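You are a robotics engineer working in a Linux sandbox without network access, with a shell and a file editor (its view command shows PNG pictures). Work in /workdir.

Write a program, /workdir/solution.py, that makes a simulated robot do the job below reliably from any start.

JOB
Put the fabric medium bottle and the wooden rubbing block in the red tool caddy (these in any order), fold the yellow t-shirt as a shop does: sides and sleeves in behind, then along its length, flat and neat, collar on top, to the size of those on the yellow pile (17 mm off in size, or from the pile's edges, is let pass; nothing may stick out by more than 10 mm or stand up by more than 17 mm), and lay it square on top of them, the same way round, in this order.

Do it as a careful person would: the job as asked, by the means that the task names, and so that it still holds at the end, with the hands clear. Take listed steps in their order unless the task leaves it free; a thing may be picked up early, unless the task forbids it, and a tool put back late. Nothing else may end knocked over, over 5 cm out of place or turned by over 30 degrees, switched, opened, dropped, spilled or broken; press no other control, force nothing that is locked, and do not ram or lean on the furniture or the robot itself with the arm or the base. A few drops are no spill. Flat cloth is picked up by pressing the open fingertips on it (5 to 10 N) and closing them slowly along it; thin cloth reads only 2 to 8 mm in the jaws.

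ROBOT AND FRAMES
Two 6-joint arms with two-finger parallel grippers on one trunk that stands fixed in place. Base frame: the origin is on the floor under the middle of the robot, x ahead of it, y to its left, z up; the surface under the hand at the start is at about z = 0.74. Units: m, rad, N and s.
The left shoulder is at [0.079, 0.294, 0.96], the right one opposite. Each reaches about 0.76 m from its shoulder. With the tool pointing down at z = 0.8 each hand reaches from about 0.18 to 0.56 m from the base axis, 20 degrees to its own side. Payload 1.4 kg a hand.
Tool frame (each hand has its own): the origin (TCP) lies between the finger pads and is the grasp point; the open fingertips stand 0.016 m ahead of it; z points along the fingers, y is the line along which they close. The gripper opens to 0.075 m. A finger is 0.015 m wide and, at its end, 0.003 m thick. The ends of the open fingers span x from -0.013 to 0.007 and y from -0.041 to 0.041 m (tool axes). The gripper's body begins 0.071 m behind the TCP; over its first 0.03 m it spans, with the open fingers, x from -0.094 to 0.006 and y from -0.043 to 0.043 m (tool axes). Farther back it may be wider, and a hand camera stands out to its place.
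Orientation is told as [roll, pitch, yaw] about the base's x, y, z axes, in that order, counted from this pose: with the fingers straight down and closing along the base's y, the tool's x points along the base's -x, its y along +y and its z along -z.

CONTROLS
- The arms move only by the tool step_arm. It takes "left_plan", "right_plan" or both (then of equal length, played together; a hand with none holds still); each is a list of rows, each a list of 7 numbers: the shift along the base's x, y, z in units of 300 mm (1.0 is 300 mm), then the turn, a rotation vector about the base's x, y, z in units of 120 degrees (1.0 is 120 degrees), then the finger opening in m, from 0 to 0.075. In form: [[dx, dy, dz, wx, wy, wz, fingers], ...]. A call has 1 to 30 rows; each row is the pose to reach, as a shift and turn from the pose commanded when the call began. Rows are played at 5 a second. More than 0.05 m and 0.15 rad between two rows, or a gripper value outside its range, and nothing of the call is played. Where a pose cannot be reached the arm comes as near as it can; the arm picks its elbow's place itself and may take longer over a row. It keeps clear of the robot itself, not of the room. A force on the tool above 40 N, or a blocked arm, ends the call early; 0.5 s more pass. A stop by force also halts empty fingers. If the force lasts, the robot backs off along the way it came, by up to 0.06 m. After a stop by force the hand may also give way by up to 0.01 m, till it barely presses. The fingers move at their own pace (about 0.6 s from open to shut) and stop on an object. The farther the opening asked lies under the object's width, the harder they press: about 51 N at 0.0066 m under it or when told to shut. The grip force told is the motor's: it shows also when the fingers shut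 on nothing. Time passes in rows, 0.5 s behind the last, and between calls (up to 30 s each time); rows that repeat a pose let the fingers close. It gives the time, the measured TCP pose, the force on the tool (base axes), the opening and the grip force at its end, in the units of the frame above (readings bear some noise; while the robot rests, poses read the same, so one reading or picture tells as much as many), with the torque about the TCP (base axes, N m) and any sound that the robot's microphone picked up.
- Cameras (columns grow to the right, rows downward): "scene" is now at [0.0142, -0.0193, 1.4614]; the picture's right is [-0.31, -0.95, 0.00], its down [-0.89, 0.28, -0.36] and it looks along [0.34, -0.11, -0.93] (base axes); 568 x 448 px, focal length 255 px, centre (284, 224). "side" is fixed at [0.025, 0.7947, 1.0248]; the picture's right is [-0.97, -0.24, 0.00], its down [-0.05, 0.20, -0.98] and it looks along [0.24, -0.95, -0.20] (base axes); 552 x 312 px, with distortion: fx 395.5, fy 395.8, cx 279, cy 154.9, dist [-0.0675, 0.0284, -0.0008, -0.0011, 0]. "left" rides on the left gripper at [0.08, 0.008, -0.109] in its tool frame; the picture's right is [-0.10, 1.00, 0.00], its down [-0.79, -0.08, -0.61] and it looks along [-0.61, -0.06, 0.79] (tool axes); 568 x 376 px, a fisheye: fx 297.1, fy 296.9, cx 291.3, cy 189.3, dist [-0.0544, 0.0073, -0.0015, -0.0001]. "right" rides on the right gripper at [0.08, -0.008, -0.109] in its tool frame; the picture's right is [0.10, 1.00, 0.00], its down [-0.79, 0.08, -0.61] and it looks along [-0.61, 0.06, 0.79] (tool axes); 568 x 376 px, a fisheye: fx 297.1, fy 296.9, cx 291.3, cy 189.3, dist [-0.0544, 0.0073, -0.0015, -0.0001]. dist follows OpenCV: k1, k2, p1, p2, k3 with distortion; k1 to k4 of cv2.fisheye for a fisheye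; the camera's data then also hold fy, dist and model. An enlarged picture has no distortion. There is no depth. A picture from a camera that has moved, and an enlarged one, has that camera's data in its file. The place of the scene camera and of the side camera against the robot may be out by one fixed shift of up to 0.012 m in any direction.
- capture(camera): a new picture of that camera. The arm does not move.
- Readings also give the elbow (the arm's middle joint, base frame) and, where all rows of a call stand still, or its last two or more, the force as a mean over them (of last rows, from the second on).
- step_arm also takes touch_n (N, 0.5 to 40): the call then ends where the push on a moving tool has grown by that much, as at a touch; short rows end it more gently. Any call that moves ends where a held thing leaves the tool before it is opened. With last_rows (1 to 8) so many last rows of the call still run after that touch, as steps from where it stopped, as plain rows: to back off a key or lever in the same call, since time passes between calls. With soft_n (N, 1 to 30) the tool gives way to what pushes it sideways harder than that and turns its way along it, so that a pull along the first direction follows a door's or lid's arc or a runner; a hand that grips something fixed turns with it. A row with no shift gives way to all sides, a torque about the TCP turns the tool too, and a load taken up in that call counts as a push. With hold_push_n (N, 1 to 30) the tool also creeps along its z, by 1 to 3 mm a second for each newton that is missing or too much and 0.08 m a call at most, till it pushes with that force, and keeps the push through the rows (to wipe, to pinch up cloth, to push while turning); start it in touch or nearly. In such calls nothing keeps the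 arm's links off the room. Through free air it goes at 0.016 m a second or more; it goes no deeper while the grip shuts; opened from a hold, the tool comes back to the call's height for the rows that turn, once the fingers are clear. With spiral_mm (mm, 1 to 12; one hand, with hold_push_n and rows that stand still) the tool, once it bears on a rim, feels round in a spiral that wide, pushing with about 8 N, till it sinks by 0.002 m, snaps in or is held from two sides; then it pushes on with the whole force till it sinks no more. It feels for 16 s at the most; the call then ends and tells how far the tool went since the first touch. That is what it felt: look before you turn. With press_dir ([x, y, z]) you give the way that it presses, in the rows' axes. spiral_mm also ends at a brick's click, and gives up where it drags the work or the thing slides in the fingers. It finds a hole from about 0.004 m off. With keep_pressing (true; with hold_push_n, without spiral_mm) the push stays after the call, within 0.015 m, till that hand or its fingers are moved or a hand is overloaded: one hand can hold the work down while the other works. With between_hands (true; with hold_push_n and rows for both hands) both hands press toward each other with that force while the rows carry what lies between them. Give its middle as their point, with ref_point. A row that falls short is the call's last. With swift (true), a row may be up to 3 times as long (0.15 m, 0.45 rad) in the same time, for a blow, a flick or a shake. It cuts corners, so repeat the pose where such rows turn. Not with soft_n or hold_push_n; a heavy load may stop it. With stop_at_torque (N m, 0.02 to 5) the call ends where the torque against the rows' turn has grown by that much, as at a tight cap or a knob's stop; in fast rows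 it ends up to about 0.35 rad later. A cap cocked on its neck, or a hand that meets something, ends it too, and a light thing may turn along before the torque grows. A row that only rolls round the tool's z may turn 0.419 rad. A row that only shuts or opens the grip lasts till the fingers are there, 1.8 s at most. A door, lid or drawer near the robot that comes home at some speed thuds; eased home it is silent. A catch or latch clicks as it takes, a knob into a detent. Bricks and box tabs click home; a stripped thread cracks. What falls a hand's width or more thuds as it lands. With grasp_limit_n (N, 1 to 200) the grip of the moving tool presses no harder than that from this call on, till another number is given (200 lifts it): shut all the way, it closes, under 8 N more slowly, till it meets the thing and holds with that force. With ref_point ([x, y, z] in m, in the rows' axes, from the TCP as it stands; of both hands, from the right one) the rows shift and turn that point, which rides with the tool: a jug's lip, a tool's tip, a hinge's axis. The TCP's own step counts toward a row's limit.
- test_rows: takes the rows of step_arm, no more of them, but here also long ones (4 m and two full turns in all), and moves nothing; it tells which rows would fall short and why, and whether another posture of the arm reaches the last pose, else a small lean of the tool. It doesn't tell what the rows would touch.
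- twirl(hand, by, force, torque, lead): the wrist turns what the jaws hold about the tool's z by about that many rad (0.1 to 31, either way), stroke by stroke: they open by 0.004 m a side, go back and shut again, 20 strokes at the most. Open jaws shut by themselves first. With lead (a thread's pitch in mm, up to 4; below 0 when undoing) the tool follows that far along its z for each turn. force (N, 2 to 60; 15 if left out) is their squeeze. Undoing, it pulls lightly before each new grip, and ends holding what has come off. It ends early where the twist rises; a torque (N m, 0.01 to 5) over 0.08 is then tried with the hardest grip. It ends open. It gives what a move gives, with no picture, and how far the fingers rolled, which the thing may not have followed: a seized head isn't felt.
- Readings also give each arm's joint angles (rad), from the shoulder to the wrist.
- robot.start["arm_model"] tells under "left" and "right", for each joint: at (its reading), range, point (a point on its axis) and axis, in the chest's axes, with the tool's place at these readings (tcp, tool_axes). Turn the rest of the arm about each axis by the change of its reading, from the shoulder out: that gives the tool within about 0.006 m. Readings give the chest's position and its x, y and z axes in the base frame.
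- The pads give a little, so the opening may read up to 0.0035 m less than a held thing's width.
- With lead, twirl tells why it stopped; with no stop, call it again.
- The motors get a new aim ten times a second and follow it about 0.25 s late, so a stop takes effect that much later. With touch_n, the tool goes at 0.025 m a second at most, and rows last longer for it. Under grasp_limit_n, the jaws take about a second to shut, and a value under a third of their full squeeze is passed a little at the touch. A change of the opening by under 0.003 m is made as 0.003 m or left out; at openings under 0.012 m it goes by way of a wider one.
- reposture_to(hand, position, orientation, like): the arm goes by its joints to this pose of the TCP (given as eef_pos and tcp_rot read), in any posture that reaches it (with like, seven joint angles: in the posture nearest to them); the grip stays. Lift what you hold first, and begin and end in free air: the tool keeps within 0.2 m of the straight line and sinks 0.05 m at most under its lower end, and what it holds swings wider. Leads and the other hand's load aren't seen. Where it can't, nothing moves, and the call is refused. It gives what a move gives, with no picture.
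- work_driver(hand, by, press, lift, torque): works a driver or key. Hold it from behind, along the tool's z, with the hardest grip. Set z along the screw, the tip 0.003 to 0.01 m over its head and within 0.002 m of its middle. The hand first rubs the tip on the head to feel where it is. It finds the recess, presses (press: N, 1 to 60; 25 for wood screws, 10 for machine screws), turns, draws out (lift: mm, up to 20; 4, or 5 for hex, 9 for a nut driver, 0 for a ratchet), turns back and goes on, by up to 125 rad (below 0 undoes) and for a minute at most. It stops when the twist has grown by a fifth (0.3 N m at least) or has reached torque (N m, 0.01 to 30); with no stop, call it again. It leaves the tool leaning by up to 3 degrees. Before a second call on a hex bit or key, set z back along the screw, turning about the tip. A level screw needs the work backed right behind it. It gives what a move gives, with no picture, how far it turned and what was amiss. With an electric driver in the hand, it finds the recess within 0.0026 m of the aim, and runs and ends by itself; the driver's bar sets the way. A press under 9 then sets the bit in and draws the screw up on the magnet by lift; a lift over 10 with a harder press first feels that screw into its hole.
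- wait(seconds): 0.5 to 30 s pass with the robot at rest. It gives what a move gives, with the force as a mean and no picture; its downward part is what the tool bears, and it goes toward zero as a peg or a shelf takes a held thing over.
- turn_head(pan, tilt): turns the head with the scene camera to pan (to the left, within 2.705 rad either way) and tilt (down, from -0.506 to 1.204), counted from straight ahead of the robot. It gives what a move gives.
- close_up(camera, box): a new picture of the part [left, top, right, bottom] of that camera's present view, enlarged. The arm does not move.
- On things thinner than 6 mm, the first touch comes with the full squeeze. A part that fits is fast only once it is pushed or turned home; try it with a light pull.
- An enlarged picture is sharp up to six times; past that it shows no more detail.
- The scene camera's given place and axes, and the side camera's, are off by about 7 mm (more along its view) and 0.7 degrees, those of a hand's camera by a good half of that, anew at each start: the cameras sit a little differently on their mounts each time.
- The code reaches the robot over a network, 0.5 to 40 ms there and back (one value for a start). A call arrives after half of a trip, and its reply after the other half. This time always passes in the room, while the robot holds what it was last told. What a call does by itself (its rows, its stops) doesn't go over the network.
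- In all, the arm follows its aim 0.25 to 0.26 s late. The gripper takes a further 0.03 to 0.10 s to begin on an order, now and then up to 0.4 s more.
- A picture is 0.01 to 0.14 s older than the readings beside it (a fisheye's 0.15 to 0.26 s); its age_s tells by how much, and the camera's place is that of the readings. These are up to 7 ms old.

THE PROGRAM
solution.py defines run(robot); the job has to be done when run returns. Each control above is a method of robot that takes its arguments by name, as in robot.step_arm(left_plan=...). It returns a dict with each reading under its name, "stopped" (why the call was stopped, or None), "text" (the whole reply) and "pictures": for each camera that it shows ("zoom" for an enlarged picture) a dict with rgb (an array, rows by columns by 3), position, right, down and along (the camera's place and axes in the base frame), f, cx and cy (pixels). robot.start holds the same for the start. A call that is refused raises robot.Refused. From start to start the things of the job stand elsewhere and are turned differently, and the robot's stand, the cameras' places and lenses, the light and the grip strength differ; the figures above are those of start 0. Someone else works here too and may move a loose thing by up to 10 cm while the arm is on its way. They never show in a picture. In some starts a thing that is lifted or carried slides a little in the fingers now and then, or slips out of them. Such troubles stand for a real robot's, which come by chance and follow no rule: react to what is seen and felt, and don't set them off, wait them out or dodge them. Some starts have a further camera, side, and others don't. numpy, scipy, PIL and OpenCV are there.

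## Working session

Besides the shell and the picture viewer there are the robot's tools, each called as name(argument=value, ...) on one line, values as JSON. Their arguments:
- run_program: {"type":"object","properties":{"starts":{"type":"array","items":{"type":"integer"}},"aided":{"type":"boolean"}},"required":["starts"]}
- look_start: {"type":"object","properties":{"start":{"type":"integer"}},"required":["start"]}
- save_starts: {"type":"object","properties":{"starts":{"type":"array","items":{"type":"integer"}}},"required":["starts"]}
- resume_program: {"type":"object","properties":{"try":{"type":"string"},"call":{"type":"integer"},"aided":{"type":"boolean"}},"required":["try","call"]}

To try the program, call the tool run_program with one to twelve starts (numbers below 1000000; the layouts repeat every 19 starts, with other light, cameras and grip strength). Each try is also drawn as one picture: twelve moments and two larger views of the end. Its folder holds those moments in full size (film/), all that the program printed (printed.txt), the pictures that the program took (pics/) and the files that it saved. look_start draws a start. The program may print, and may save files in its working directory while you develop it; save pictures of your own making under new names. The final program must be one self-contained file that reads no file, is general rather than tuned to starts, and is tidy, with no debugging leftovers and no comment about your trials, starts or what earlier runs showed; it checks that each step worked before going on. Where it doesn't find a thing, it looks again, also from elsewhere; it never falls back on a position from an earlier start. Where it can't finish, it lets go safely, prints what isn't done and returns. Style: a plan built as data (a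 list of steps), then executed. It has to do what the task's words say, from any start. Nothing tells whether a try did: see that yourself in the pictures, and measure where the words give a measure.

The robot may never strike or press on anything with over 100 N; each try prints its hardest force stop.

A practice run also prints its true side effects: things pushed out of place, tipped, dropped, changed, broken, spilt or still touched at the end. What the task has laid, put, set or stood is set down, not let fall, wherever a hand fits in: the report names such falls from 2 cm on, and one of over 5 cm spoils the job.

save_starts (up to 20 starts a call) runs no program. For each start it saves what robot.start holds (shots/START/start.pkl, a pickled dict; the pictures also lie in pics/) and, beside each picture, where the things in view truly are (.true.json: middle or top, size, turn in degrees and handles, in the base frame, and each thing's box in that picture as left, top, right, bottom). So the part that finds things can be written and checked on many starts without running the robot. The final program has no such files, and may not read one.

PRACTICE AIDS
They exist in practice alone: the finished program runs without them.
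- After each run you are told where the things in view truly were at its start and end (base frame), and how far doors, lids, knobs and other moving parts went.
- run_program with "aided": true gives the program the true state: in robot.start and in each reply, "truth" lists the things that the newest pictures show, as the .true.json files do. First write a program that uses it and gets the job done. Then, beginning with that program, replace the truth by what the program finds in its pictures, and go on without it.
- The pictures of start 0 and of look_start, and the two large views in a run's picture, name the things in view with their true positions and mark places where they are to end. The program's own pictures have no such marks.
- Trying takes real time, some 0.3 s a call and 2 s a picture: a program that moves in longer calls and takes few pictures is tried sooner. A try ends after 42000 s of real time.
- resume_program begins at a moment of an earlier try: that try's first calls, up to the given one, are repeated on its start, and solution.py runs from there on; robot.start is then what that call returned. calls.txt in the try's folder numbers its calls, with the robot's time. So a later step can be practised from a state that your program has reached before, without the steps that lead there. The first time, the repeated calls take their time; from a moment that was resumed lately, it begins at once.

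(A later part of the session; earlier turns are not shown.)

```bash
cd /workdir; cat src/a_head.py src/b_view.py src/c_find.py
```

```text
"""Put the bottle and the block in the caddy, fold the t-shirt and lay it on the pile.

The shirt lies face up, so each fold is made by pinching its line at both ends, lifting it until
the part to be hidden hangs free, and laying the line down over that part. The last fold needs
both hands over the pile, so the pile is drawn in for it and slid back to its place afterwards.

Points are in the base frame, in metres; angles are in degrees.
"""
import copy
import itertools
from dataclasses import dataclass, replace

import cv2
import numpy as np
from scipy import ndimage
from scipy.spatial import cKDTree
from scipy.spatial.transform import Rotation

HANDS = ("left", "right")
SIDES = {"left": 1, "right": -1}
UP = np.array([0.0, 0.0, 1.0])
LEVEL = np.diag([1.0, 1.0, 0.0])
CORNERS = np.array([(0.5, 0.5), (0.5, -0.5), (-0.5, -0.5), (-0.5, 0.5)])

TABLE_Z = 0.74
CLOTH_Z = 0.743
PILE_Z = 0.78
TABLE_AREA = (0.15, 0.90, -0.85, 0.45)


class Trouble(Exception):
    """A step did not work and cannot be put right."""


# ---------------------------------------------------------------- geometry

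def unit(angle):
    return np.array([np.cos(np.radians(angle)), np.sin(np.radians(angle))])


def heading(vector):
    return float(np.degrees(np.arctan2(vector[1], vector[0])))


def raised(points, z):
    """Plane points at height z."""
    points = np.asarray(points, float)[..., :2]
    return np.concatenate([points, np.full(points.shape[:-1] + (1,), z)], -1)


def box_round(points, margin):
    """(least x, greatest x, least y, greatest y) round some points."""
    points = np.atleast_2d(points)[:, :2]
    low, high = points.min(0) - margin, points.max(0) + margin
    return low[0], high[0], low[1], high[1]


def grid_over(box, cell):
    return np.stack(np.meshgrid(np.arange(box[0], box[1], cell), np.arange(box[2], box[3], cell), indexing="ij"), -1)


def normed(vectors):
    return vectors / (np.linalg.norm(vectors, axis=-1, keepdims=True) + 1e-12)


def trace(corners, z, step=0.002):
    """An outline along some corners, with the cloth on its left: rows of x, y, z and the way into the cloth."""
    corners = np.asarray(corners)
    points = np.vstack([np.linspace(a, b, 1 + int(np.linalg.norm(b - a) / step), endpoint=False)
                        for a, b in zip(corners, corners[1:])])
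    return np.hstack([raised(points, z), normed(np.gradient(points, axis=0))[:, ::-1] * [-1, 1]])


@dataclass(frozen=True)
class Frame:
    """A place on the table with a direction: u runs along it, v to the left of it."""
    origin: np.ndarray
    angle: float

    @property
    def axes(self):
        return np.array([unit(self.angle), unit(self.angle + 90)])

    def at(self, uv):
        return self.origin + np.asarray(uv, float) @ self.axes

    def local(self, points):
        return (np.asarray(points, float)[..., :2] - self.origin) @ self.axes.T

    def shifted(self, uv):
        return Frame(self.at(uv), self.angle)

    def place(self, outline):
        """An outline given in this frame, in the base frame."""
        return np.column_stack([self.at(outline[:, :2]), outline[:, 2], outline[:, 3:] @ self.axes])


def rectangle(points):
    """The least rectangle round some points: its frame (u along the longer side), length and width."""
    centre, size, angle = cv2.minAreaRect((points * 1000).astype(np.float32))
    if size[0] < size[1]:
        size, angle = size[::-1], angle + 90
    return Frame(np.array(centre) / 1000, (angle + 90) % 180 - 90), size[0] / 1000, size[1] / 1000


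# ---------------------------------------------------------------- pictures

# Each colour is a test on log(red / green) and log(green / blue), balanced on the green table top.
TABLE_COLOUR = (-0.28, 0.28)
COLOURS = {
    "table": lambda red, yellow: (red < -0.11) & (yellow > 0.08) & (yellow < 0.55),
    "cool": lambda red, yellow: (red < -0.08) & (yellow < 0.55),
    "cloth": lambda red, yellow: (red > -0.1) & (yellow > 0.54) & (yellow - red > 0.42),
    "orange": lambda red, yellow: (red > 0.3) & (yellow > 0.45),
    "print": lambda red, yellow: (red < 0.12) & (yellow < 0.28),
    "caddy": lambda red, yellow: (red > 0.55) & (yellow > -0.05) & (yellow < 0.55),
    "cap": lambda red, yellow: (red > 0.22) & (yellow < -0.04),
    "wood": lambda red, yellow: (red > 0.04) & (red < 0.55) & (yellow > 0.24) & (yellow < 0.66) & (abs(yellow - red - 0.26) < 0.26),
}


def down_to(rise, rays):
    """How far some rays have gone in the plane when they have risen by so much."""
    return rays[..., :2] * rise / np.minimum(rays[..., 2:], -1e-3)


class View:
    """A picture with its camera."""

    def __init__(self, picture):
        self.position = np.array(picture["position"], float)
        self.axes = np.array([picture[name] for name in ("right", "down", "along")], float)
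        self.focal = np.array([picture["f"], picture.get("fy", picture["f"])], float)
        self.centre = np.array([picture["cx"], picture["cy"]], float)
        self.fisheye = picture["dist"] if picture.get("model") == "fisheye" else None
        logs = np.log(cv2.GaussianBlur(np.asarray(picture["rgb"], np.float32), (0, 0), 0.9) + 4)
        self.light = logs.mean(2)
        self.redness = logs[..., 0] - logs[..., 1]
        self.yellowness = logs[..., 1] - logs[..., 2]
        table = self.colour("table")
        if table.mean() > 0.02:
            self.redness += TABLE_COLOUR[0] - np.median(self.redness[table])
            self.yellowness += TABLE_COLOUR[1] - np.median(self.yellowness[table])
        overexposed = logs[..., 0] > np.log(252)
        self.redness[overexposed] = np.maximum(self.redness[overexposed], 0.1)

    def moved(self, motion, about):
        """The same picture, its camera shifted by motion[:3] and turned about a point by motion[3:]."""
        turn = Rotation.from_rotvec(motion[3:]).as_matrix()
        view = copy.copy(self)
        view.position = about + turn @ (self.position - about) + motion[:3]
        view.axes = self.axes @ turn.T
        return view

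    def _lens(self, angle):
        return angle * (1 + sum(k * angle ** (2 * i + 2) for i, k in enumerate(self.fisheye)))

    def project(self, points):
        seen = (np.asarray(points, float) - self.position) @ self.axes.T
        if self.fisheye is None:
            return self.centre + self.focal * seen[..., :2] / np.maximum(seen[..., 2:], 1e-4)
        radius = np.linalg.norm(seen[..., :2], axis=-1, keepdims=True) + 1e-12
        angle = np.minimum(np.arctan2(radius, seen[..., 2:]), 1.6)
        return self.centre + self.focal * seen[..., :2] / radius * self._lens(angle)

    def rays(self, pixels):
        """The directions in which some pixels look."""
        rays = (pixels - self.centre) / self.focal
        if self.fisheye is None:
            return raised(rays, 1.0) @ self.axes
        radius = np.linalg.norm(rays, axis=-1, keepdims=True) + 1e-12
        angles = np.linspace(0, 1.6, 400)
        angle = np.interp(radius, self._lens(angles), angles)
        return np.concatenate([rays / radius * np.sin(angle), np.cos(angle)], -1) @ self.axes

    def ground(self, pixels, z):
        """Where the rays of some pixels meet the level z."""
        return self.position[:2] + down_to(z - self.position[2], self.rays(pixels))

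    def sample(self, image, points):
        """What an image of this view holds at some points in space."""
        columns, rows = self.project(points).astype(int).T
        return image.take(np.ravel_multi_index((rows, columns), image.shape, mode="clip"))

    def colour(self, name):
        """The pixels of one of the COLOURS."""
        return COLOURS[name](self.redness, self.yellowness) & (self.light > np.log(24))

    def laid(self, image, grid, z):
        """An image of this view, laid out on a grid of plane points at height z."""
        pixels = (self.project(raised(grid, z)) - 0.5).astype(np.float32)
        return cv2.remap(image.astype(np.float32), pixels[..., 0], pixels[..., 1], cv2.INTER_LINEAR)

    def patches(self, mask, box, heights, least_area, cell=0.001):
        """Connected sets of plane points that show on the mask at all the heights, the largest first."""
        grid = grid_over(box, cell)
        hit = np.all([self.laid(mask, grid, z) > 0.5 for z in heights], 0)
        hit = ndimage.binary_opening(ndimage.binary_fill_holes(hit), iterations=2)
        labels, _ = ndimage.label(hit)
        areas = np.bincount(labels.ravel())[1:] * cell ** 2
        return [grid[labels == k + 1] for k in np.argsort(-areas) if areas[k] >= least_area]

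    def cloth_edges(self):
        """Where the yellow cloth meets the green table or the blue print: rows of a pixel and the way into the cloth."""
        yellow = ndimage.binary_erosion(self.colour("cloth") & (self.light > np.log(45)), iterations=2)
        if not yellow.any():
            return np.zeros((0, 4))
        warmth = self.redness + self.yellowness
        level = warmth - np.median(warmth[yellow]) + 0.5
        cool = ndimage.binary_erosion(self.colour("cool"))
        near = ndimage.maximum_filter(yellow, 13) & ndimage.maximum_filter(cool, 33)
        inward = normed(np.stack(np.gradient(cv2.GaussianBlur(level, (0, 0), 1.5))[::-1], -1))
        here, found = level[:-1, :-1], []
        for step, there in (((1, 0), level[:-1, 1:]), ((0, 1), level[1:, :-1])):
            rows, columns = np.nonzero((here * there < 0) & near[:-1, :-1])
            part = here[rows, columns] / (here[rows, columns] - there[rows, columns])
            found.append(np.hstack([np.stack([columns, rows], -1) + 0.5 + np.outer(part, step), inward[rows, columns]]))
        return np.concatenate(found)

    def outline(self, edges, z):
        """Edges of the picture as an outline at height z."""
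        points = self.ground(edges[:, :2], z)
        along = self.ground(edges[:, :2] + edges[:, :1:-1] * [-1, 1], z) - points
        return np.hstack([raised(points, z), normed(along)[:, ::-1] * [-1, 1]])

    def fingertip(self, guess, reach=36):
        """The pixel at the top of the dark finger that stands up near a guess."""
        left, top = (guess - reach).astype(int)
        light = np.exp(self.light[top:top + 3 * reach, left:left + 2 * reach])
        dark = np.percentile(light, 6)
        labels, _ = ndimage.label(light < dark + 0.45 * (np.percentile(light[:reach // 2], 25) - dark))
        rows, columns = np.nonzero(labels == np.bincount(labels[-1], minlength=2)[1:].argmax() + 1)
        return np.array([left + columns[rows < rows.min() + 3].mean(), top + rows.min()]) + 0.5 if len(rows) else guess


def camera_shift(view, fingertips):
    """How far a hand's camera sits from its given place, to judge by its two fingertips; None if they are unclear."""
    expected = view.project(fingertips)
    misses = (np.array([view.fingertip(pixel) for pixel in expected]) - expected).ravel()
    slopes = np.stack([(view.project(fingertips - nudge) - expected).ravel() / 0.001 for nudge in np.eye(3) * 0.001], 1)
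    shift = np.linalg.solve(slopes.T @ slopes + np.eye(3) / 0.005 ** 2, slopes.T @ misses)
    return shift if np.abs(misses - slopes @ shift).max() < 2 and np.linalg.norm(shift) < 0.025 else None


@dataclass(frozen=True)
class Fit:
    """A motion of a camera that lays an outline on the edges that it shows; `knowledge` is the inverse of its covariance."""
    motion: np.ndarray
    knowledge: np.ndarray
    matched: int
    cost: float


def rough_motions(view, edges, outline, about, doubt):
    """Of many likely motions of a camera, the few that bring most edge pixels near an outline."""
    spread = np.sqrt(np.diag(doubt))
    if spread.max() < 0.019:
        return []
    motions = np.random.default_rng(0).uniform(-3, 3, (1500, 6)) * np.where(spread > 0.019, spread, 0)
    turns = Rotation.from_rotvec(motions[:, 3:]).as_matrix()
    places = (about + turns @ (view.position - about) + motions[:, :3])[:, None]
    rises, edges = outline[:, 2].mean() - places[..., 2:], edges[::1 + len(edges) // 150]
    runs = down_to(rises, view.rays(edges[:, :2]) @ turns.transpose(0, 2, 1))
    inward = np.broadcast_to(view.outline(edges, CLOTH_Z)[:, 3:], runs.shape)
    gaps, _ = cKDTree(outline[:, [0, 1, 3, 4]] * [1, 1, 0.01, 0.01]).query(
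        np.dstack([places[..., :2] + runs, 0.01 * inward]), distance_upper_bound=0.06)
    angles = gaps / np.hypot(np.linalg.norm(runs, axis=2), rises[..., 0])
    costs = np.minimum(angles / 0.05, 1).mean(1) + 0.004 * np.square(motions / spread).sum(1)
    return motions[costs.argsort()[:4]]


def refined(motion, view, edges, outline, about, doubt, noise):
    """The best fit near a given motion."""
    prior, onward = np.linalg.inv(doubt), raised(outline[:, :2:-1] * [0.001, -0.001], 0.0)
    for slack in (14, 10, 7, 7, 5, 5, 3.5, 3.5, 2.5, 2.5):
        now = view.moved(motion, about)
        pixels = now.project(outline[:, :3])
        normals = normed(now.project(outline[:, :3] + onward) - pixels)[:, ::-1] * [1, -1]
        gaps, nearest = cKDTree(np.hstack([pixels, 10 * normals])).query(edges * [1, 1, 10, 10])
        points, pixels, normals = outline[nearest, :3], pixels[nearest], normals[nearest]
        misses = ((edges[:, :2] - pixels) * normals).sum(1)
        gaps = np.maximum(abs(misses), gaps - 4)
        slopes = np.stack([((view.moved(motion + nudge, about).project(points) - pixels) * normals).sum(1) / 1e-4
                           for nudge in np.eye(6) * 1e-4], 1)
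        weights = (noise * np.hypot(1, 0.0027 * slopes[:, 2]) * (1 + (gaps / slack) ** 2)) ** -2
        knowledge = slopes.T @ (slopes * weights[:, None])
        motion = motion + np.linalg.solve(knowledge + prior, slopes.T @ (weights * misses) - prior @ motion)
    return Fit(motion, knowledge, 2 * int((gaps < 2.5).sum()), np.minimum(gaps / 5, 1).sum() + 2 * motion @ prior @ motion)


def register(view, outline, about, doubt, noise=3.0):
    """The best fit of an outline. doubt is the covariance of the camera's motion, noise that of an edge, in pixels."""
    edges = view.cloth_edges()[::2]
    if len(edges) < 20:
        return Fit(np.zeros(6), np.zeros((6, 6)), 0, np.inf)
    return min((refined(start, view, edges, outline, about, doubt, noise)
                for start in (np.zeros(6), *rough_motions(view, edges, outline, about, doubt))), key=lambda fit: fit.cost)


def chart(view, box, z):
    """The cloth edges that a view shows inside a box, as an outline at height z."""
    outline = view.outline(view.cloth_edges(), z)
    outline = outline[(outline[:, :2] > box[::2]).all(1) & (outline[:, :2] < box[1::2]).all(1)]
    return outline[np.unique(np.round(outline[:, :2] / 0.0015), axis=0, return_index=True)[1]]

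# ---------------------------------------------------------------- finding things

# The left half of the flat shirt: u from the hem to the collar, v from the middle line.
HALF_SHIRT = np.array([(0, 0), (0, 0.1665), (0.2605, 0.1665), (0.2463, 0.2037), (0.336, 0.26), (0.345, 0.255),
                       (0.398, 0.1645), (0.4263, 0.0943), (0.4364, 0.0683), (0.4496, 0.0544),
                       (0.438, 0.035), (0.434, 0)])
SHIRT_OUTLINE = trace(np.vstack([HALF_SHIRT * [1, -1], HALF_SHIRT[-2::-1]]), CLOTH_Z)
SHIRT_LENGTH, SHIRT_MIDDLE, PRINT_ON_SHIRT = 0.45, np.array([0.227, 0.0]), np.array([0.276, 0.017])
PRINT_FROM_COLLAR = PRINT_ON_SHIRT - (SHIRT_LENGTH, 0)

# A shirt of the pile, from its middle: its four sides and the oval of its print.
FOLDED_LENGTH, FOLDED_WIDTH = 0.227, 0.184
PRINT_ON_PILE, PRINT_RADII = np.array([-0.057, 0.017]), np.array([0.0355, 0.057])
CIRCLE = unit(np.arange(0, 360, 2)).T
# What the cameras see of the pile against the table: its right side and its collar; and its print.
PILE_RIM = [(-0.09, -0.087), (-0.07, -0.09), (-0.01, -0.094), (0.087, -0.091), (0.0914, -0.085), (0.099, -0.058),
            (0.109, -0.044), (0.102, -0.025), (0.0974, 0.002), (0.102, 0.035), (0.1095, 0.053), (0.103, 0.06)]
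PILE_OUTLINE = np.vstack([trace(PILE_RIM, PILE_Z - 0.009), trace(PRINT_ON_PILE + CIRCLE[::-1] * PRINT_RADII, PILE_Z - 0.002, 1)])
# The seam round the front of the neck, from the point between the collar's tips.
NECK_SEAM = 0.061 * unit(np.arange(104, 257, 2)).T - (0.0075, 0)

CADDY_SIZE, CADDY_HEIGHT = np.array([0.19, 0.13]), 0.04


def cloth_patches(view, box, heights, least_area, cell=0.001):
    cloth = view.colour("cloth") | view.colour("orange")
    if not cloth.any():
        return []
    lit = view.light > np.percentile(view.light[cloth], 75) - 1.0
    return view.patches(ndimage.binary_closing(cloth & lit, iterations=2), box, heights, least_area, cell)


def guess_shirt(view):
    """A rough frame for the flat shirt: the origin in the middle of the hem, u toward the collar."""
    patches = cloth_patches(view, TABLE_AREA, [CLOTH_Z], 0.12, cell=0.003)
    if not patches:
        return None
    edges = cKDTree(chart(view, box_round(patches[0], 0.02), CLOTH_Z)[:, :2])
    frames = [Frame(patches[0].mean(0), angle).shifted(-SHIRT_MIDDLE) for angle in range(-180, 180, 4)]
    return min(frames, key=lambda frame: np.minimum(edges.query(frame.at(SHIRT_OUTLINE[::4, :2]))[0], 0.03).mean())


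def fit_outline(view, guess, outline, tilt=1e-4, least=200):
    """The frame in which an outline lies on the cloth, and the error in the camera's height and tilt that it shows."""
    fit = register(view, guess.place(outline), view.position, np.diag([0.03, 0.03, tilt, tilt, tilt, 0.1]) ** 2)
    if fit.matched < least:
        return None
    turn, foot = -np.degrees(fit.motion[5]), view.position[:2]
    frame = Frame(Frame(foot, turn).at(guess.origin - foot - fit.motion[:2]), guess.angle + turn)
    return frame, fit.motion * [0, 0, 1, 1, 1, 0]


def find_prints(view, box, z):
    """The frames of the blue ovals on the shirts' chests: u toward the collar, the long axis along v."""
    on_cloth = ndimage.binary_fill_holes(view.colour("cloth") | view.colour("orange"))
    for oval in view.patches(ndimage.binary_closing(view.colour("print") & on_cloth, iterations=2), box, [z], 0.004):
        spreads, axes = np.linalg.eigh(np.cov(oval.T))
        if 2 * np.sqrt(spreads[1]) < 1.3 * PRINT_RADII[1]:
            yield Frame(oval.mean(0), (heading(axes[:, 0]) + 90) % 180 - 90)


def find_collar(view, guess, z):
    """The point between the collar's tips, which lie on the table near the origin of a frame."""
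    patches = cloth_patches(view, box_round(guess.origin, 0.13), [z], 0.002)
    if not patches:
        raise Trouble("the collar is not in view")
    points = np.vstack(patches)
    for _ in range(2):
        u, v = guess.local(points).T
        tips = [points[np.where((abs(side * v - 0.055) < 0.028) & (u < 0.07), u, -1).argmax()] for side in (1, -1)]
        guess = Frame(np.mean(tips, 0), guess.angle)
    return guess.origin


def find_neck(view, guess, z, reach=0.05):
    """The same point, found by the seam round the neck, which may be half hidden and lie over other cloth."""
    grid = guess.at(grid_over(box_round([0, 0], reach + 0.08), 0.001))
    light = cv2.GaussianBlur(view.laid(view.light, grid, z), (0, 0), 0.7)
    cloth = ndimage.binary_erosion(view.laid(view.colour("cloth"), grid, z) > 0.5, iterations=4)
    seams = np.minimum(cv2.morphologyEx(light, cv2.MORPH_BLACKHAT, np.ones((5, 5))), 0.1) * cloth
    seams = cv2.GaussianBlur(seams, (0, 0), 1.8) - cv2.GaussianBlur(seams, (0, 0), 5)
    votes = np.mean([np.roll(seams, -shift, (0, 1)) for shift in np.round(NECK_SEAM * 1000).astype(int)], 0)[80:-80, 80:-80]
    print("votes", votes.max())
    return grid[80:-80, 80:-80].reshape(-1, 2)[votes.argmax()] if votes.max() > 0.005 else None


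def find_caddy(view, box):
    for patch in view.patches(ndimage.binary_closing(view.colour("caddy"), iterations=3), box,
                              [TABLE_Z + 0.008, TABLE_Z + CADDY_HEIGHT - 0.002], 0.008, cell=0.002):
        frame, *size = rectangle(patch)
        if np.abs(size - CADDY_SIZE).max() < 0.028:
            return frame
    return None


def find_bottle(view, box):
    """The frame of the standing bottle, found by its cap, the brightest pink patch."""
    caps = [patch for patch in view.patches(view.colour("cap"), box, [TABLE_Z + 0.094, TABLE_Z + 0.1], 0.00015)
            if rectangle(patch)[1] < 0.04]
    caps.sort(key=lambda patch: view.sample(view.light, raised(patch, TABLE_Z + 0.1)).mean())
    return Frame(caps[-1].mean(0), 0.0) if caps else None


def find_block(view, box):
    """The frame of the block, u along its length."""
    wood = ndimage.binary_closing(view.colour("wood") & ~view.colour("cloth"), iterations=2)
    for patch in view.patches(wood, box, [TABLE_Z + 0.024, TABLE_Z + 0.034], 0.0015):
        frame, length, width = rectangle(patch)
        if 0.05 < length < 0.09 and 0.028 < width < 0.058:
            return frame
    return None
```

```bash
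cd /workdir; cat src/d_arms.py src/e_job.py
```

```text
# ---------------------------------------------------------------- arms

SHOULDERS = {"left": np.array([0.06, 0.3, 0.96]), "right": np.array([0.06, -0.3, 0.96])}
OTHER = {"left": "right", "right": "left"}
UPPER_ARM, FOREARM, CRANK = 0.264, np.hypot(0.245, 0.06), np.arctan2(0.06, 0.245)
JOINT_LOWS = np.array([-1.536, 0.035, -1.536, 0.035, -2.059]) + 0.05
JOINT_HIGHS = np.array([2.059, 3.054, 1.536, 3.107, 2.059]) - 0.05
LEAST_SLACK = 0.022
FINGERS_DOWN = np.diag([-1.0, 1.0, -1.0])
TCP_TO_TIP = np.array([-0.003, 0.0, 0.016])
# What sticks out of a hand, in tool axes from the fingertips: the wrist, the camera, the racks and
# the heels of the fingers; and the room that each, and last the wrist's motor, needs from things.
HAND_PARTS = np.array([(-0.041, 0, -0.1823), (0.083, 0, -0.125), (-0.04, 0.08, -0.10), (-0.04, -0.08, -0.10),
                       (-0.091, 0.043, -0.087), (-0.091, -0.043, -0.087)])
PART_ROOM = np.array([0.05, 0.028, 0.02, 0.02, 0.008, 0.008, 0.046])
WRIST_MOTOR = 0.06
# The room that the upper arm, the forearm and the hand's parts need from the other arm.
ARM_ROOM = np.array([0.085] * 4 + [0.065] + [0.075] * 5 + [0.05] + [0.075, 0.025, 0.02, 0.02, 0.012, 0.012, 0.02])
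# Boxes as (least corner, greatest corner).
TABLE = (-1, -2, 0), (2, 2, TABLE_Z + 0.008)
PLATFORM = (-1, -0.46, 0), (0.178, 0.46, 0.842)
ROW_SHIFT, ROW_TURN = 0.043, 0.14
# How far an arm may lie from its readings, as a shift and an angle for each joint, and how much of that is play.
ARM_ERRORS = np.array([0.012, 0.01, 0.008, *np.radians([0.7, 0.4, 0.9, 3.0, 2.0, 1.5])])
ARM_PLAY = np.array([0.0015, 0.0015, 0.001, *np.radians([0.1, 0.1, 0.1, 0.5, 0.45, 0.4])])
DOWNWARD = {"press_dir": [0, 0, -1]}


def lean_changes(most_yaw, most_roll):
    """Changes of (yaw, pitch, roll), the least disturbing first."""
    changes = np.stack(np.meshgrid(np.arange(-most_yaw, most_yaw + 1, 6), np.arange(-60, 61, 2),
                                   np.arange(-most_roll, most_roll + 1, 3)), -1).reshape(-1, 3)
    return changes[np.argsort(np.square(changes * [1.5, 1, 1]).sum(1), kind="stable")]


ANY_CHANGES, PINCH_CHANGES = lean_changes(12, 63), lean_changes(48, 0)


def attitude(lean):
    """Tool axes for (yaw, pitch, roll). Pitch swings the fingertips ahead, roll swings them to the left."""
    yaw, pitch, roll = np.moveaxis(np.asarray(lean, float), -1, 0)
    return Rotation.from_euler("ZXY", np.stack([yaw, roll, -pitch], -1), degrees=True).as_matrix() @ FINGERS_DOWN


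@dataclass(frozen=True)
class Pose:
    """Where the fingertips are, how the hand leans and how far it is open."""
    tip: np.ndarray
    lean: np.ndarray
    opening: float

    @property
    def tcp(self):
        return self.tip - attitude(self.lean) @ TCP_TO_TIP

    def shifted(self, shift):
        return replace(self, tip=self.tip + shift)

    def opened(self, opening):
        return replace(self, opening=opening)

    def towards(self, other, part):
        return Pose(self.tip + part * (other.tip - self.tip),
                    np.add(self.lean, part * np.subtract(other.lean, self.lean)), other.opening)

    def row_to(self, other):
        turn = Rotation.from_matrix(attitude(other.lean) @ attitude(self.lean).T).as_rotvec()
        return [*(other.tcp - self.tcp) / 0.3, *turn / np.radians(120), other.opening]


PARKED = {"left": Pose(np.array([0.38, 0.42, 1.12]), (15, 60, 0), 0.045),
          "right": Pose(np.array([0.42, -0.42, 1.28]), (-15, 80, 0), 0.045)}


def arm_shape(hand, tip, axes):
    """For each set of tool axes: points along the arm, and how much more it could stretch (0 past a joint's end)."""
    parts = tip + HAND_PARTS @ axes.transpose(0, 2, 1)
    wrist = parts[:, 0] - SHOULDERS[hand]
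    azimuth = np.arctan2(wrist[:, 1], wrist[:, 0])
    turned = Rotation.from_euler("z", -azimuth[:, None]).as_matrix() @ axes @ FINGERS_DOWN
    pitch = np.arctan2(turned[:, 0, 2], turned[:, 2, 2])
    # Places in the arm's plane are complex numbers: up + outward * 1j.
    far = wrist[:, 2] + 1j * (np.hypot(wrist[:, 0], wrist[:, 1]) - 0.02) + 0.074 * np.exp(1j * pitch)
    bend = np.arccos(np.clip((abs(far) ** 2 - UPPER_ARM ** 2 - FOREARM ** 2) / (2 * UPPER_ARM * FOREARM), -1, 1))
    shoulder = np.angle(far) - np.angle(UPPER_ARM + FOREARM * np.exp(1j * bend))
    joints = np.stack([shoulder, bend + CRANK, pitch + np.pi - shoulder - bend - CRANK,
                       np.arccos(np.clip(turned[:, 1, 2], -1, 1)), np.arctan2(turned[:, 1, 0], turned[:, 1, 1])], 1)
    chain = np.hstack([np.outer(np.exp(1j * shoulder), np.linspace(0.05, UPPER_ARM, 5)),
                       far[:, None] - np.outer(np.exp(1j * (shoulder + bend + CRANK)), np.linspace(0.245, 0, 6)),
                       (far - (0.074 - 1j * WRIST_MOTOR) * np.exp(1j * pitch))[:, None]])
    outward, azimuth = chain.imag + 0.02, azimuth[:, None]
    links = SHOULDERS[hand] + np.stack([outward * np.cos(azimuth), outward * np.sin(azimuth), chain.real], -1)
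    within = ((joints > JOINT_LOWS) & (joints < JOINT_HIGHS)).all(1)
    return np.concatenate([links[:, :-1], parts, links[:, -1:]], 1), (UPPER_ARM + FOREARM - abs(far)) * within


def leverage(hand, pose):
    """How the fingertips shift and turn with a shift of the whole arm and with an error in each of its six joints."""
    axes, shoulder = attitude([pose.lean]), SHOULDERS[hand]
    elbow, forearm, wrist = arm_shape(hand, pose.tip, axes)[0][0, [4, 10, 11]]
    across = normed(np.cross(UP, wrist - shoulder))
    joints = np.array([UP, across, across, across, normed(np.cross(across, wrist - forearm)), axes[0, :, 2]])
    levers = pose.tip - np.array([shoulder, shoulder, elbow, forearm, wrist, wrist])
    return np.hstack([np.eye(6, 3), np.hstack([np.cross(joints, levers), joints]).T])


def spaced(at, ends, pace):
    """Evenly spaced rows ({hand: pose}) from one row to another."""
    need = 0.0
    for hand, end in ends.items():
        yaw, pitch, roll = np.radians(np.abs(np.subtract(end.lean, at[hand].lean)))
        need = max(need, np.linalg.norm(end.tip - at[hand].tip) / pace, np.hypot(yaw + pitch, roll) / ROW_TURN)
    count = max(1, int(np.ceil(need - 1e-6)))
    return [{hand: at[hand].towards(end, k / count) for hand, end in ends.items()} for k in range(1, count + 1)]


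class Arms:
    """Moves the hands. Places are as the scene camera sees them; `errors` are what the arms' readings miss of that."""

    def __init__(self, robot):
        self.robot = robot
        self.reading = robot.start
        self.obstacles = {"table": TABLE, "platform": PLATFORM}
        self.errors = {hand: np.zeros(9) for hand in HANDS}
        self.doubts = {hand: np.diag(ARM_ERRORS) ** 2 for hand in HANDS}
        self.aim = {hand: self.measured(hand) for hand in HANDS}

    def width(self, hand):
        return self.reading[hand + "_width"]

    def offset(self, hand, pose):
        """How far the fingertips truly lie from where they are read, in some pose."""
        return leverage(hand, pose)[:3] @ self.errors[hand]

    def as_read(self, hand, pose):
        return pose.shifted(-self.offset(hand, pose))

    def read(self, hand):
        turn = Rotation.from_euler("xyz", self.reading[hand + "_tcp_rot"])
        yaw, roll, pitch = turn.as_euler("ZXY", degrees=True)
        tip = self.reading[hand + "_eef_pos"] + turn.apply(FINGERS_DOWN @ TCP_TO_TIP)
        return Pose(tip, np.array([yaw, -pitch, roll]), min(self.width(hand), 0.075))

    def measured(self, hand):
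        pose = self.read(hand)
        return pose.shifted(self.offset(hand, pose))

    def levelled(self, hand, pose):
        """The pose, rolled against the hand's present error, so that both fingertips are truly as high."""
        twist = np.degrees(leverage(hand, pose)[3:5] @ self.errors[hand])
        error = self.measured(hand).lean[2] - self.aim[hand].lean[2] + twist @ unit(pose.lean[0])
        return replace(pose, lean=pose.lean - np.clip([0, 0, error], -7, 7))

    def set_errors(self, hand, errors):
        self.aim[hand] = self.aim[hand].shifted(leverage(hand, self.aim[hand])[:3] @ (errors - self.errors[hand]))
        self.errors[hand] = errors

    def correct(self, hand, shift):
        """Notes that the whole arm lies so much farther on than was thought."""
        self.set_errors(hand, self.errors[hand] + np.pad(shift, (0, 6)))

    def calibrate(self, hand, view, outline):
        """Weighs what a hand's camera shows of an outline against what is known of the arm (a Kalman step).

        Returns the view from where the camera truly is, or None if the outline is not seen.
        """
        pose = self.read(hand)
        levers, doubt = leverage(hand, pose), self.doubts[hand] + np.diag(ARM_PLAY) ** 2
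        expected, spread = levers @ self.errors[hand], levers @ doubt @ levers.T
        view, tip = view.moved(expected, pose.tip), pose.tip + expected[:3]
        fit = register(view, outline, tip, spread, noise=5.0)
        if fit.matched < 160 or np.linalg.norm(fit.motion[:3]) > 0.04:
            return None
        gain = doubt @ levers.T
        self.set_errors(hand, self.errors[hand] + gain @ np.linalg.solve(spread, fit.motion))
        self.doubts[hand] = doubt - gain @ np.linalg.solve(np.eye(6) + fit.knowledge @ spread, fit.knowledge) @ gain.T
        return view.moved(fit.motion, tip)

    def allows(self, hand, tip, leans, other=None, margin=0.005, slack=LEAST_SLACK):
        """For each lean, whether the hand can be at tip with it, clear of things and of the other hand's pose."""
        leans = np.atleast_2d(leans)
        offset = self.offset(hand, Pose(tip, leans[0], 0.0))
        points, spare = arm_shape(hand, tip - offset, attitude(leans))
        free = spare > slack
        parts = points[:, -len(PART_ROOM):]
        for low, high in [PLATFORM, *(np.subtract(box, offset) for box in self.obstacles.values())]:
            free &= (np.linalg.norm(parts - np.clip(parts, low, high), axis=2) > PART_ROOM).all(1)
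        if other is not None:
            others = arm_shape(OTHER[hand], self.as_read(OTHER[hand], other).tip, attitude([other.lean]))[0][0]
            gaps = np.linalg.norm(points[free][:, :, None] - others, axis=3) - ARM_ROOM - ARM_ROOM[:, None]
            free[free] = (gaps > margin).all((1, 2))
        return free

    def posture(self, hand, pose, changes=ANY_CHANGES, **limits):
        """The pose, leaning as little otherwise as the arm needs; None if no lean will do."""
        for some in np.split(changes, [1, 100, 500, 1500, 3000, 6000]):
            if len(some):
                free = self.allows(hand, pose.tip, pose.lean + some, **limits)
                if free.any():
                    return replace(pose, lean=pose.lean + some[free.argmax()])
        return None

    def move(self, ways, pace=ROW_SHIFT):
        """Takes each hand through its list of poses, leaning as it has to. Returns whether they got through."""
        for margin in (0.005, 0.02, 0.035):
            rows = self._route(ways, pace, margin)
            samples = [rows[k] for k in np.linspace(0, len(rows) - 1, min(len(rows), 30)).round().astype(int)]
            if "fall short" not in self.robot.test_rows(**self._plans(samples))["text"]:
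                return self.play(rows)
        raise Trouble("an arm finds no clear way")

    def _route(self, ways, pace, margin):
        """The rows along the ways. Where both hands move, the left one makes room for the right one."""
        rows, at = [], self.aim
        for leg in zip(*ways.values()):
            ends = dict(zip(ways, leg))
            for row in spaced(at, ends, pace):
                for hand in sorted(row, reverse=True):
                    other = None if hand == "right" and "left" in row else {**self.aim, **row}[OTHER[hand]]
                    row[hand] = (self.posture(hand, row[hand], other=other, margin=margin)
                                 or self.posture(hand, row[hand], other=other, margin=-0.01, slack=0.008) or row[hand])
                rows.append(row)
            at = ends
        return rows

    def _plans(self, rows):
        starts = {hand: self.as_read(hand, self.aim[hand]) for hand in rows[0]}
        return {hand + "_plan": [start.row_to(self.as_read(hand, row[hand])) for row in rows] for hand, start in starts.items()}

    def play(self, rows, pace=ROW_SHIFT, **options):
        """Plays rows ({hand: pose}) as they are. Returns whether they ran to their end."""
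        rows = [row for at, ends in zip([self.aim] + rows, rows) for row in spaced(at, ends, pace)]
        for part in np.array_split(np.array(rows), -(-len(rows) // 30)):
            self.reading = self.robot.step_arm(**self._plans(part), **options)
            ended = self.reading["stopped"] is None and "out of reach" not in self.reading["text"]
            for hand, pose in part[-1].items():
                self.aim[hand] = pose if ended else self.measured(hand).opened(pose.opening)
                if "hold_push_n" in options:
                    sink = self.measured(hand).tip[2] - 0.006 - self.aim[hand].tip[2]
                    self.aim[hand] = self.aim[hand].shifted(sink * UP)
            if not ended:
                return False
        return True

    def settle(self, goals, keep=np.eye(3)):
        """Takes up most of the lag of the soft joints. `keep` projects out directions that must not be forced."""
        misses = {hand: keep @ (goal.tip - self.measured(hand).tip) for hand, goal in goals.items()}
        row = {hand: self.aim[hand].shifted(np.clip(0.7 * miss, -0.012, 0.012))
               for hand, miss in misses.items() if np.linalg.norm(miss) > 0.0035}
        if row:
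            self.play([row])

    def grip(self, hands, opening, **options):
        return self.play([{hand: self.aim[hand].opened(opening) for hand in hands}], **options)

    def touch_down(self, hands, force):
        """Lets the hands creep down until they press with the force. Returns whether all of them do."""
        for _ in range(6):
            heights = {hand: self.measured(hand).tip[2] for hand in hands}
            self.play([{hand: self.aim[hand] for hand in hands}] * 3, hold_push_n=force, **DOWNWARD)
            hands = [hand for hand, z in heights.items()
                     if z - self.measured(hand).tip[2] > 0.0015 or self.reading[hand + "_wrist_force"][2] < force]
            if not hands:
                break
        return not hands

    def park(self, hands=HANDS, rise=0.05):
        """Takes the hands out of the scene camera's way, where the commanded poses are set anew."""
        self.move({hand: [self.aim[hand].shifted(rise * UP), PARKED[hand]] for hand in hands})
        for hand in hands:
            turn = Rotation.from_matrix(attitude(self.aim[hand].lean) @ FINGERS_DOWN)
            self.reading = self.robot.reposture_to(
                hand=hand, position=self.as_read(hand, self.aim[hand]).tcp.tolist(),
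                orientation=turn.as_euler("xyz").tolist(), like=list(self.reading[hand + "_joint angles"]))

# ---------------------------------------------------------------- the job

class Job:
    """The robot, and what is known of the table."""

    def __init__(self, robot):
        self.robot = robot
        self.arms = Arms(robot)
        self.overview = None
        self.scene_error = np.zeros(6)
        self.camera_shifts = {hand: [] for hand in HANDS}
        self.table_edge = None
        self.shirt = None
        self.marks = None
        self.packet_length = None
        self.packet_edges = None
        self.pile = None
        self.pile_top = None
        self.pile_home = None
        self.caddy = None
        self.things = {}

    def scene_view(self, picture):
        view = View(picture)
        return view.moved(self.scene_error, view.position)

    def look_round(self):
        self.overview = self.scene_view(self.robot.capture(camera="scene")["pictures"]["scene"])
        return self.overview

    def look(self, box):
        """An enlarged scene picture of a box on the table."""
        corners = [(x, y, z) for x in box[:2] for y in box[2:] for z in (TABLE_Z, TABLE_Z + 0.1)]
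        pixels = np.clip(self.overview.project(corners), 0, self.overview.light.shape[::-1]).astype(int)
        reply = self.robot.close_up(camera="scene", box=[*pixels.min(0).tolist(), *pixels.max(0).tolist()])
        return self.scene_view(reply["pictures"]["zoom"])

    def sight(self, hand, outline):
        """Learns where a hand truly is from how its camera sees a known outline. Returns its view if it does."""
        view, pose = View(self.robot.capture(camera=hand)["pictures"][hand]), self.arms.read(hand)
        axes, shifts = attitude(pose.lean), self.camera_shifts[hand]
        if pose.opening > 0.04 and self.arms.aim[hand].opening > 0.04 and pose.tip[2] > CLOTH_Z + 0.04:
            fingertips = pose.tip + [(0.01, side * (pose.opening / 2 + 0.0015), 0) for side in (1, -1)] @ axes.T
            shift = camera_shift(view, fingertips)
            shifts += [] if shift is None else [shift @ axes]
        view.position = view.position + axes @ np.median(shifts or [np.zeros(3)], 0)
        return self.arms.calibrate(hand, view, outline)

    def approach(self, goals):
        """Brings the hands in from above and from the left, which takes up the play in the joints alike each time."""
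        self.arms.move({hand: [goal.shifted(raised(0.028 * unit(heading(goal.tip - SHOULDERS[hand]) + 90), 0.02)), goal]
                        for hand, goal in goals.items()})

    def home_in(self, goals, outline):
        """Brings the hands to their goals, looks, and returns how far each trails its command."""
        self.approach(goals)
        for hand in goals:
            self.sight(hand, outline)
        return {hand: self.arms.measured(hand).tip - self.arms.aim[hand].tip for hand in goals}

    def avoid(self, name, points, top):
        box = box_round(points, 0.0)
        self.arms.obstacles[name] = ((box[0], box[2], 0.0), (box[1], box[3], top))

    def set_pile(self, frame, top):
        self.pile, self.pile_top = frame, top
        self.avoid("pile", frame.at(CORNERS * [FOLDED_LENGTH, FOLDED_WIDTH]), top)


def shirt_box(frame):
    return box_round(frame.place(SHIRT_OUTLINE), 0.03)


def see_print(job, near, z):
    """Looks for the print on top of the pile, first near a point, then all over the table. Also returns the view."""
    for _ in range(3):
        box = box_round(near, 0.19)
        view = job.look(box)
        for oval in find_prints(view, box, z):
            if not is_shirts_print(job, oval) and np.linalg.norm(oval.origin - near) < 0.12:
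                return oval, view
        ovals = find_prints(job.look(TABLE_AREA), TABLE_AREA, z)
        near = next((oval.at(-PRINT_ON_PILE) for oval in ovals if not is_shirts_print(job, oval)), near)
    raise Trouble("the pile is not in view")


def is_shirts_print(job, oval):
    return job.shirt and np.linalg.norm(job.shirt.local(oval.origin) - [PRINT_ON_SHIRT, PRINT_FROM_COLLAR], axis=1).min() < 0.08


def see_pile(job, near):
    """The frame of the top shirt of the pile: the origin in its middle, u toward the collar."""
    oval, view = see_print(job, near, PILE_Z)
    guess = oval.shifted(-PRINT_ON_PILE)
    return (fit_outline(view, guess, PILE_OUTLINE) or [guess])[0]


def survey(job):
    """Finds the shirt, the pile and the table's edge, and brings the cameras and the hands to agree."""
    arms = job.arms
    arms.park(rise=0.0)
    for pan, tilt in ((-0.15, 1.0), (-0.3, 1.1), (0.0, 0.9)):
        job.robot.turn_head(pan=pan, tilt=tilt)
        guess = guess_shirt(job.look_round())
        view = guess and job.look(shirt_box(guess))
        fit = guess and fit_outline(view, guess, SHIRT_OUTLINE, tilt=0.02)
        if fit:
            break
    else:
        raise Trouble("no flat t-shirt in view")
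    shirt, job.scene_error = fit
    outline = chart(view.moved(job.scene_error, view.position), shirt_box(shirt), CLOTH_Z)
    arms.move({"left": [Pose(raised(shirt.at((0.1, 0.15)), 0.88), (-30, 0, 0), 0.045)],
               "right": [Pose(raised(shirt.at((0.28, -0.13)), 0.88), (0, 20, 0), 0.045)]})
    for hand in HANDS:
        job.sight(hand, outline)
    common = np.mean([arms.offset(hand, arms.aim[hand]) for hand in HANDS], 0) @ LEVEL
    job.scene_error[:3] -= common
    job.shirt = Frame(shirt.origin - common[:2], shirt.angle)
    for hand in HANDS:
        arms.correct(hand, -common)
    arms.park(rise=0.0)

    view = job.look_round()
    green = view.patches(view.colour("table"), TABLE_AREA, [TABLE_Z], 0.01, cell=0.002)[0]
    job.table_edge = np.percentile(green[:, 0], 0.2)
    arms.obstacles["wall"] = ((-1, -2, 0), (2, green[:, 1].min() + 0.008, 2))
    others = [patch.mean(0) for patch in cloth_patches(view, TABLE_AREA, [PILE_Z], 0.02, cell=0.003)
              if np.linalg.norm(patch.mean(0) - job.shirt.at(SHIRT_MIDDLE)) > 0.2]
    job.pile_home = see_pile(job, (others or [job.shirt.origin])[0])
    job.set_pile(job.pile_home, PILE_Z)


# ---------------------------------------------------------------- the caddy

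@dataclass(frozen=True)
class Thing:
    """Something to be put away. `place` and `set_yaws` are in the caddy's frame."""
    name: str
    find: object
    size: tuple
    height: float
    grip_height: float
    opening: float
    place: tuple
    set_yaws: tuple


BOTTLE = Thing("bottle", find_bottle, (0.04, 0.04), 0.1, 0.046, 0.075, (-0.05, 0.008), (-10, -30, 10))
BLOCK = Thing("block", find_block, (0.07, 0.042), 0.034, 0.026, 0.064, (0.032, -0.003), (12, 24, 36))
CARRY_HEIGHT = 0.08
CADDY_VIEWPOINT = (-0.05, -0.15)


def in_caddy(job, frame):
    return (abs(job.caddy.local(frame.origin)) < CADDY_SIZE / 2 - 0.015).all()


def look_for(job, thing):
    """Looks for a thing and the caddy, first where they are kept, then all over the table."""
    middle = job.shirt.at(SHIRT_MIDDLE)
    for box in ((job.table_edge - 0.01, middle[0] + 0.17, middle[1] + 0.08, middle[1] + 0.52),
                (job.table_edge - 0.01, middle[0] + 0.35, middle[1] - 0.3, middle[1] + 0.6)):
        view = job.look(box)
        job.caddy = find_caddy(view, box) or job.caddy
        job.things = {other: other.find(view, box) for other in (BOTTLE, BLOCK)}
        if job.things[thing] and job.caddy:
            job.avoid("caddy", job.caddy.at(CORNERS * CADDY_SIZE), TABLE_Z + CADDY_HEIGHT)
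            return job.things[thing]
    return None


def finger_room(job, thing, grip):
    """The least gap between the open fingers, set round `grip`, and whatever stands beside a thing."""
    fingers = grip.at([(0, side * (thing.opening / 2 + 0.003)) for side in (1, -1)])
    others = [(frame, other.size) for other, frame in job.things.items() if frame and other is not thing]
    return min(np.linalg.norm(np.maximum(abs(frame.local(fingers)) - np.divide(size, 2), 0), axis=1).min()
               for frame, size in others + [(job.caddy, CADDY_SIZE)])


def roomiest(job, thing, grip):
    """The grip, shifted sideways so that a finger beside a neighbour goes down the middle of the gap."""
    play = (thing.opening - thing.size[1]) / 2
    return grip.shifted((0, max(np.linspace(-0.005, 0.005, 11), key=lambda aside: min(
        finger_room(job, thing, grip.shifted((0, aside))), play - abs(aside)))))


def hold_pose(thing, point, floor, lean):
    return Pose(raised(point, TABLE_Z + floor + thing.grip_height) + attitude(lean) @ TCP_TO_TIP, lean, thing.opening)


def grips(job, thing, frame):
    """The left hand's poses for taking a thing and for setting it in the caddy, with one pitch for both."""
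    azimuth = heading(frame.origin - SHOULDERS["left"][:2])
    if thing is BOTTLE:
        yaws = sorted(0.7 * azimuth + np.array(sorted(range(-80, 81, 10), key=abs)),
                      key=lambda yaw: -min(finger_room(job, thing, Frame(frame.origin, yaw)), 0.025))
    else:
        yaws = [(frame.angle - azimuth + 70) % 180 + azimuth - 70]
    for roll, yaw, pitch, set_yaw in itertools.product((0, -10, 10, -20, 20), yaws, sorted(range(-36, 40, 2), key=abs), thing.set_yaws):
        poses = (hold_pose(thing, roomiest(job, thing, Frame(frame.origin, yaw)).origin, 0.0, (yaw, pitch, roll)),
                 hold_pose(thing, job.caddy.at(thing.place), 0.004, (job.caddy.angle + set_yaw, pitch, 0)))
        if all(job.arms.allows("left", pose.tip, pose.lean)[0] for pose in poses):
            return poses
    raise Trouble(f"the {thing.name} is out of reach")


def left_hand_view(job):
    return job.sight("left", job.shirt.place(SHIRT_OUTLINE))


def hover_over(job, thing, frame):
    """Brings the left hand over a thing, following it if it has been moved. Returns where it is."""
    for _ in range(3):
        take, _ = grips(job, thing, frame)
        job.arms.move({"left": [replace(take, tip=raised(take.tip, max(TABLE_Z + thing.height + 0.03, 0.825)))]})
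        view = left_hand_view(job)
        seen = thing.find(view, box_round(frame.origin, 0.15)) if view else frame
        if seen is None or np.linalg.norm(seen.origin - frame.origin) < 0.025:
            return seen
        frame = seen
    return None


def holds(job, thing):
    return abs(job.arms.width("left") - thing.size[1]) < 0.011


def pick_up(job, thing, take):
    """Lowers the open fingers round a thing, a little to one side if a finger lands on something, and lifts it."""
    arms = job.arms
    arms.move({"left": [replace(take, tip=raised(take.tip, arms.aim["left"].tip[2]))]}, 0.03)
    for aside in (0.0, -0.004, 0.004, -0.008):
        above = take.shifted(raised(aside * unit(take.lean[0] + 90), thing.height - thing.grip_height + 0.034))
        arms.move({"left": [above]}, 0.03)
        for _ in range(2):
            arms.settle({"left": above}, keep=LEVEL)
        sink = arms.measured("left").tip[2] - take.tip[2]
        arms.play([{"left": arms.aim["left"].shifted(-sink * UP)}], pace=0.01, touch_n=12)
        if arms.measured("left").tip[2] < take.tip[2] + 0.009:
            arms.grip(["left"], 0.0, grasp_limit_n=35)
            return holds(job, thing) and arms.move({"left": [take.shifted(CARRY_HEIGHT * UP).opened(0.0)]}, 0.03)
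        arms.play([{"left": arms.aim["left"].shifted(0.02 * UP)}])
    return False


def set_in_caddy(job, thing, put):
    """Looks at the caddy from beside it, then lowers what the left hand holds onto its floor."""
    arms = job.arms
    above = put.shifted(CARRY_HEIGHT * UP).opened(0.0)
    if not arms.move({"left": [replace(above, tip=raised(job.caddy.at(CADDY_VIEWPOINT), above.tip[2]))]}, 0.03):
        return
    view = left_hand_view(job)
    caddy = view and find_caddy(view, box_round(job.caddy.origin, 0.25)) or job.caddy
    above = above.shifted(raised(caddy.at(thing.place) - job.caddy.at(thing.place), 0.0))
    if not arms.move({"left": [above.shifted(raised(-0.1 * caddy.axes[1], 0.0)), above]}, 0.03):
        return
    for _ in range(2):
        arms.settle({"left": above})
        arms.play([{"left": arms.aim["left"].shifted(-(CARRY_HEIGHT + 0.012) * UP)}], pace=0.008, touch_n=6)
        if arms.measured("left").tip[2] < put.tip[2] + 0.024 or not holds(job, thing):
            return
        inward = caddy.at(np.multiply(thing.place, (0.6, 0))) - caddy.at(thing.place)
        arms.play([{"left": above}, {"left": (above := above.shifted(raised(inward, 0.0)))}], pace=0.03)


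def set_down_and_clear(job, hand, thing):
    """Lowers whatever the hand still holds until it is borne, opens the fingers and parks the hand."""
    arms = job.arms
    lowest = TABLE_Z + thing.grip_height - 0.024
    if holds(job, thing) and arms.measured(hand).tip[2] > lowest + 0.036:
        arms.play([{hand: replace(arms.aim[hand], tip=raised(arms.aim[hand].tip, lowest))}], pace=0.008, touch_n=6)
    arms.grip([hand], max(0.056, arms.aim[hand].opening), grasp_limit_n=200)
    arms.park([hand], rise=max(0.88 - arms.aim[hand].tip[2], 0.0))


def put_in_caddy(job, thing):
    for _ in range(6):
        frame = look_for(job, thing)
        if frame is None:
            continue
        if in_caddy(job, frame):
            job.avoid(thing.name, frame.at(CORNERS * 0.024), TABLE_Z + thing.height + 0.004)
            return
        frame = hover_over(job, thing, frame)
        if frame:
            take, put = grips(job, thing, frame)
            if pick_up(job, thing, take):
                set_in_caddy(job, thing, put)
        set_down_and_clear(job, "left", thing)
    raise Trouble(f"the {thing.name} is not in the caddy")
```

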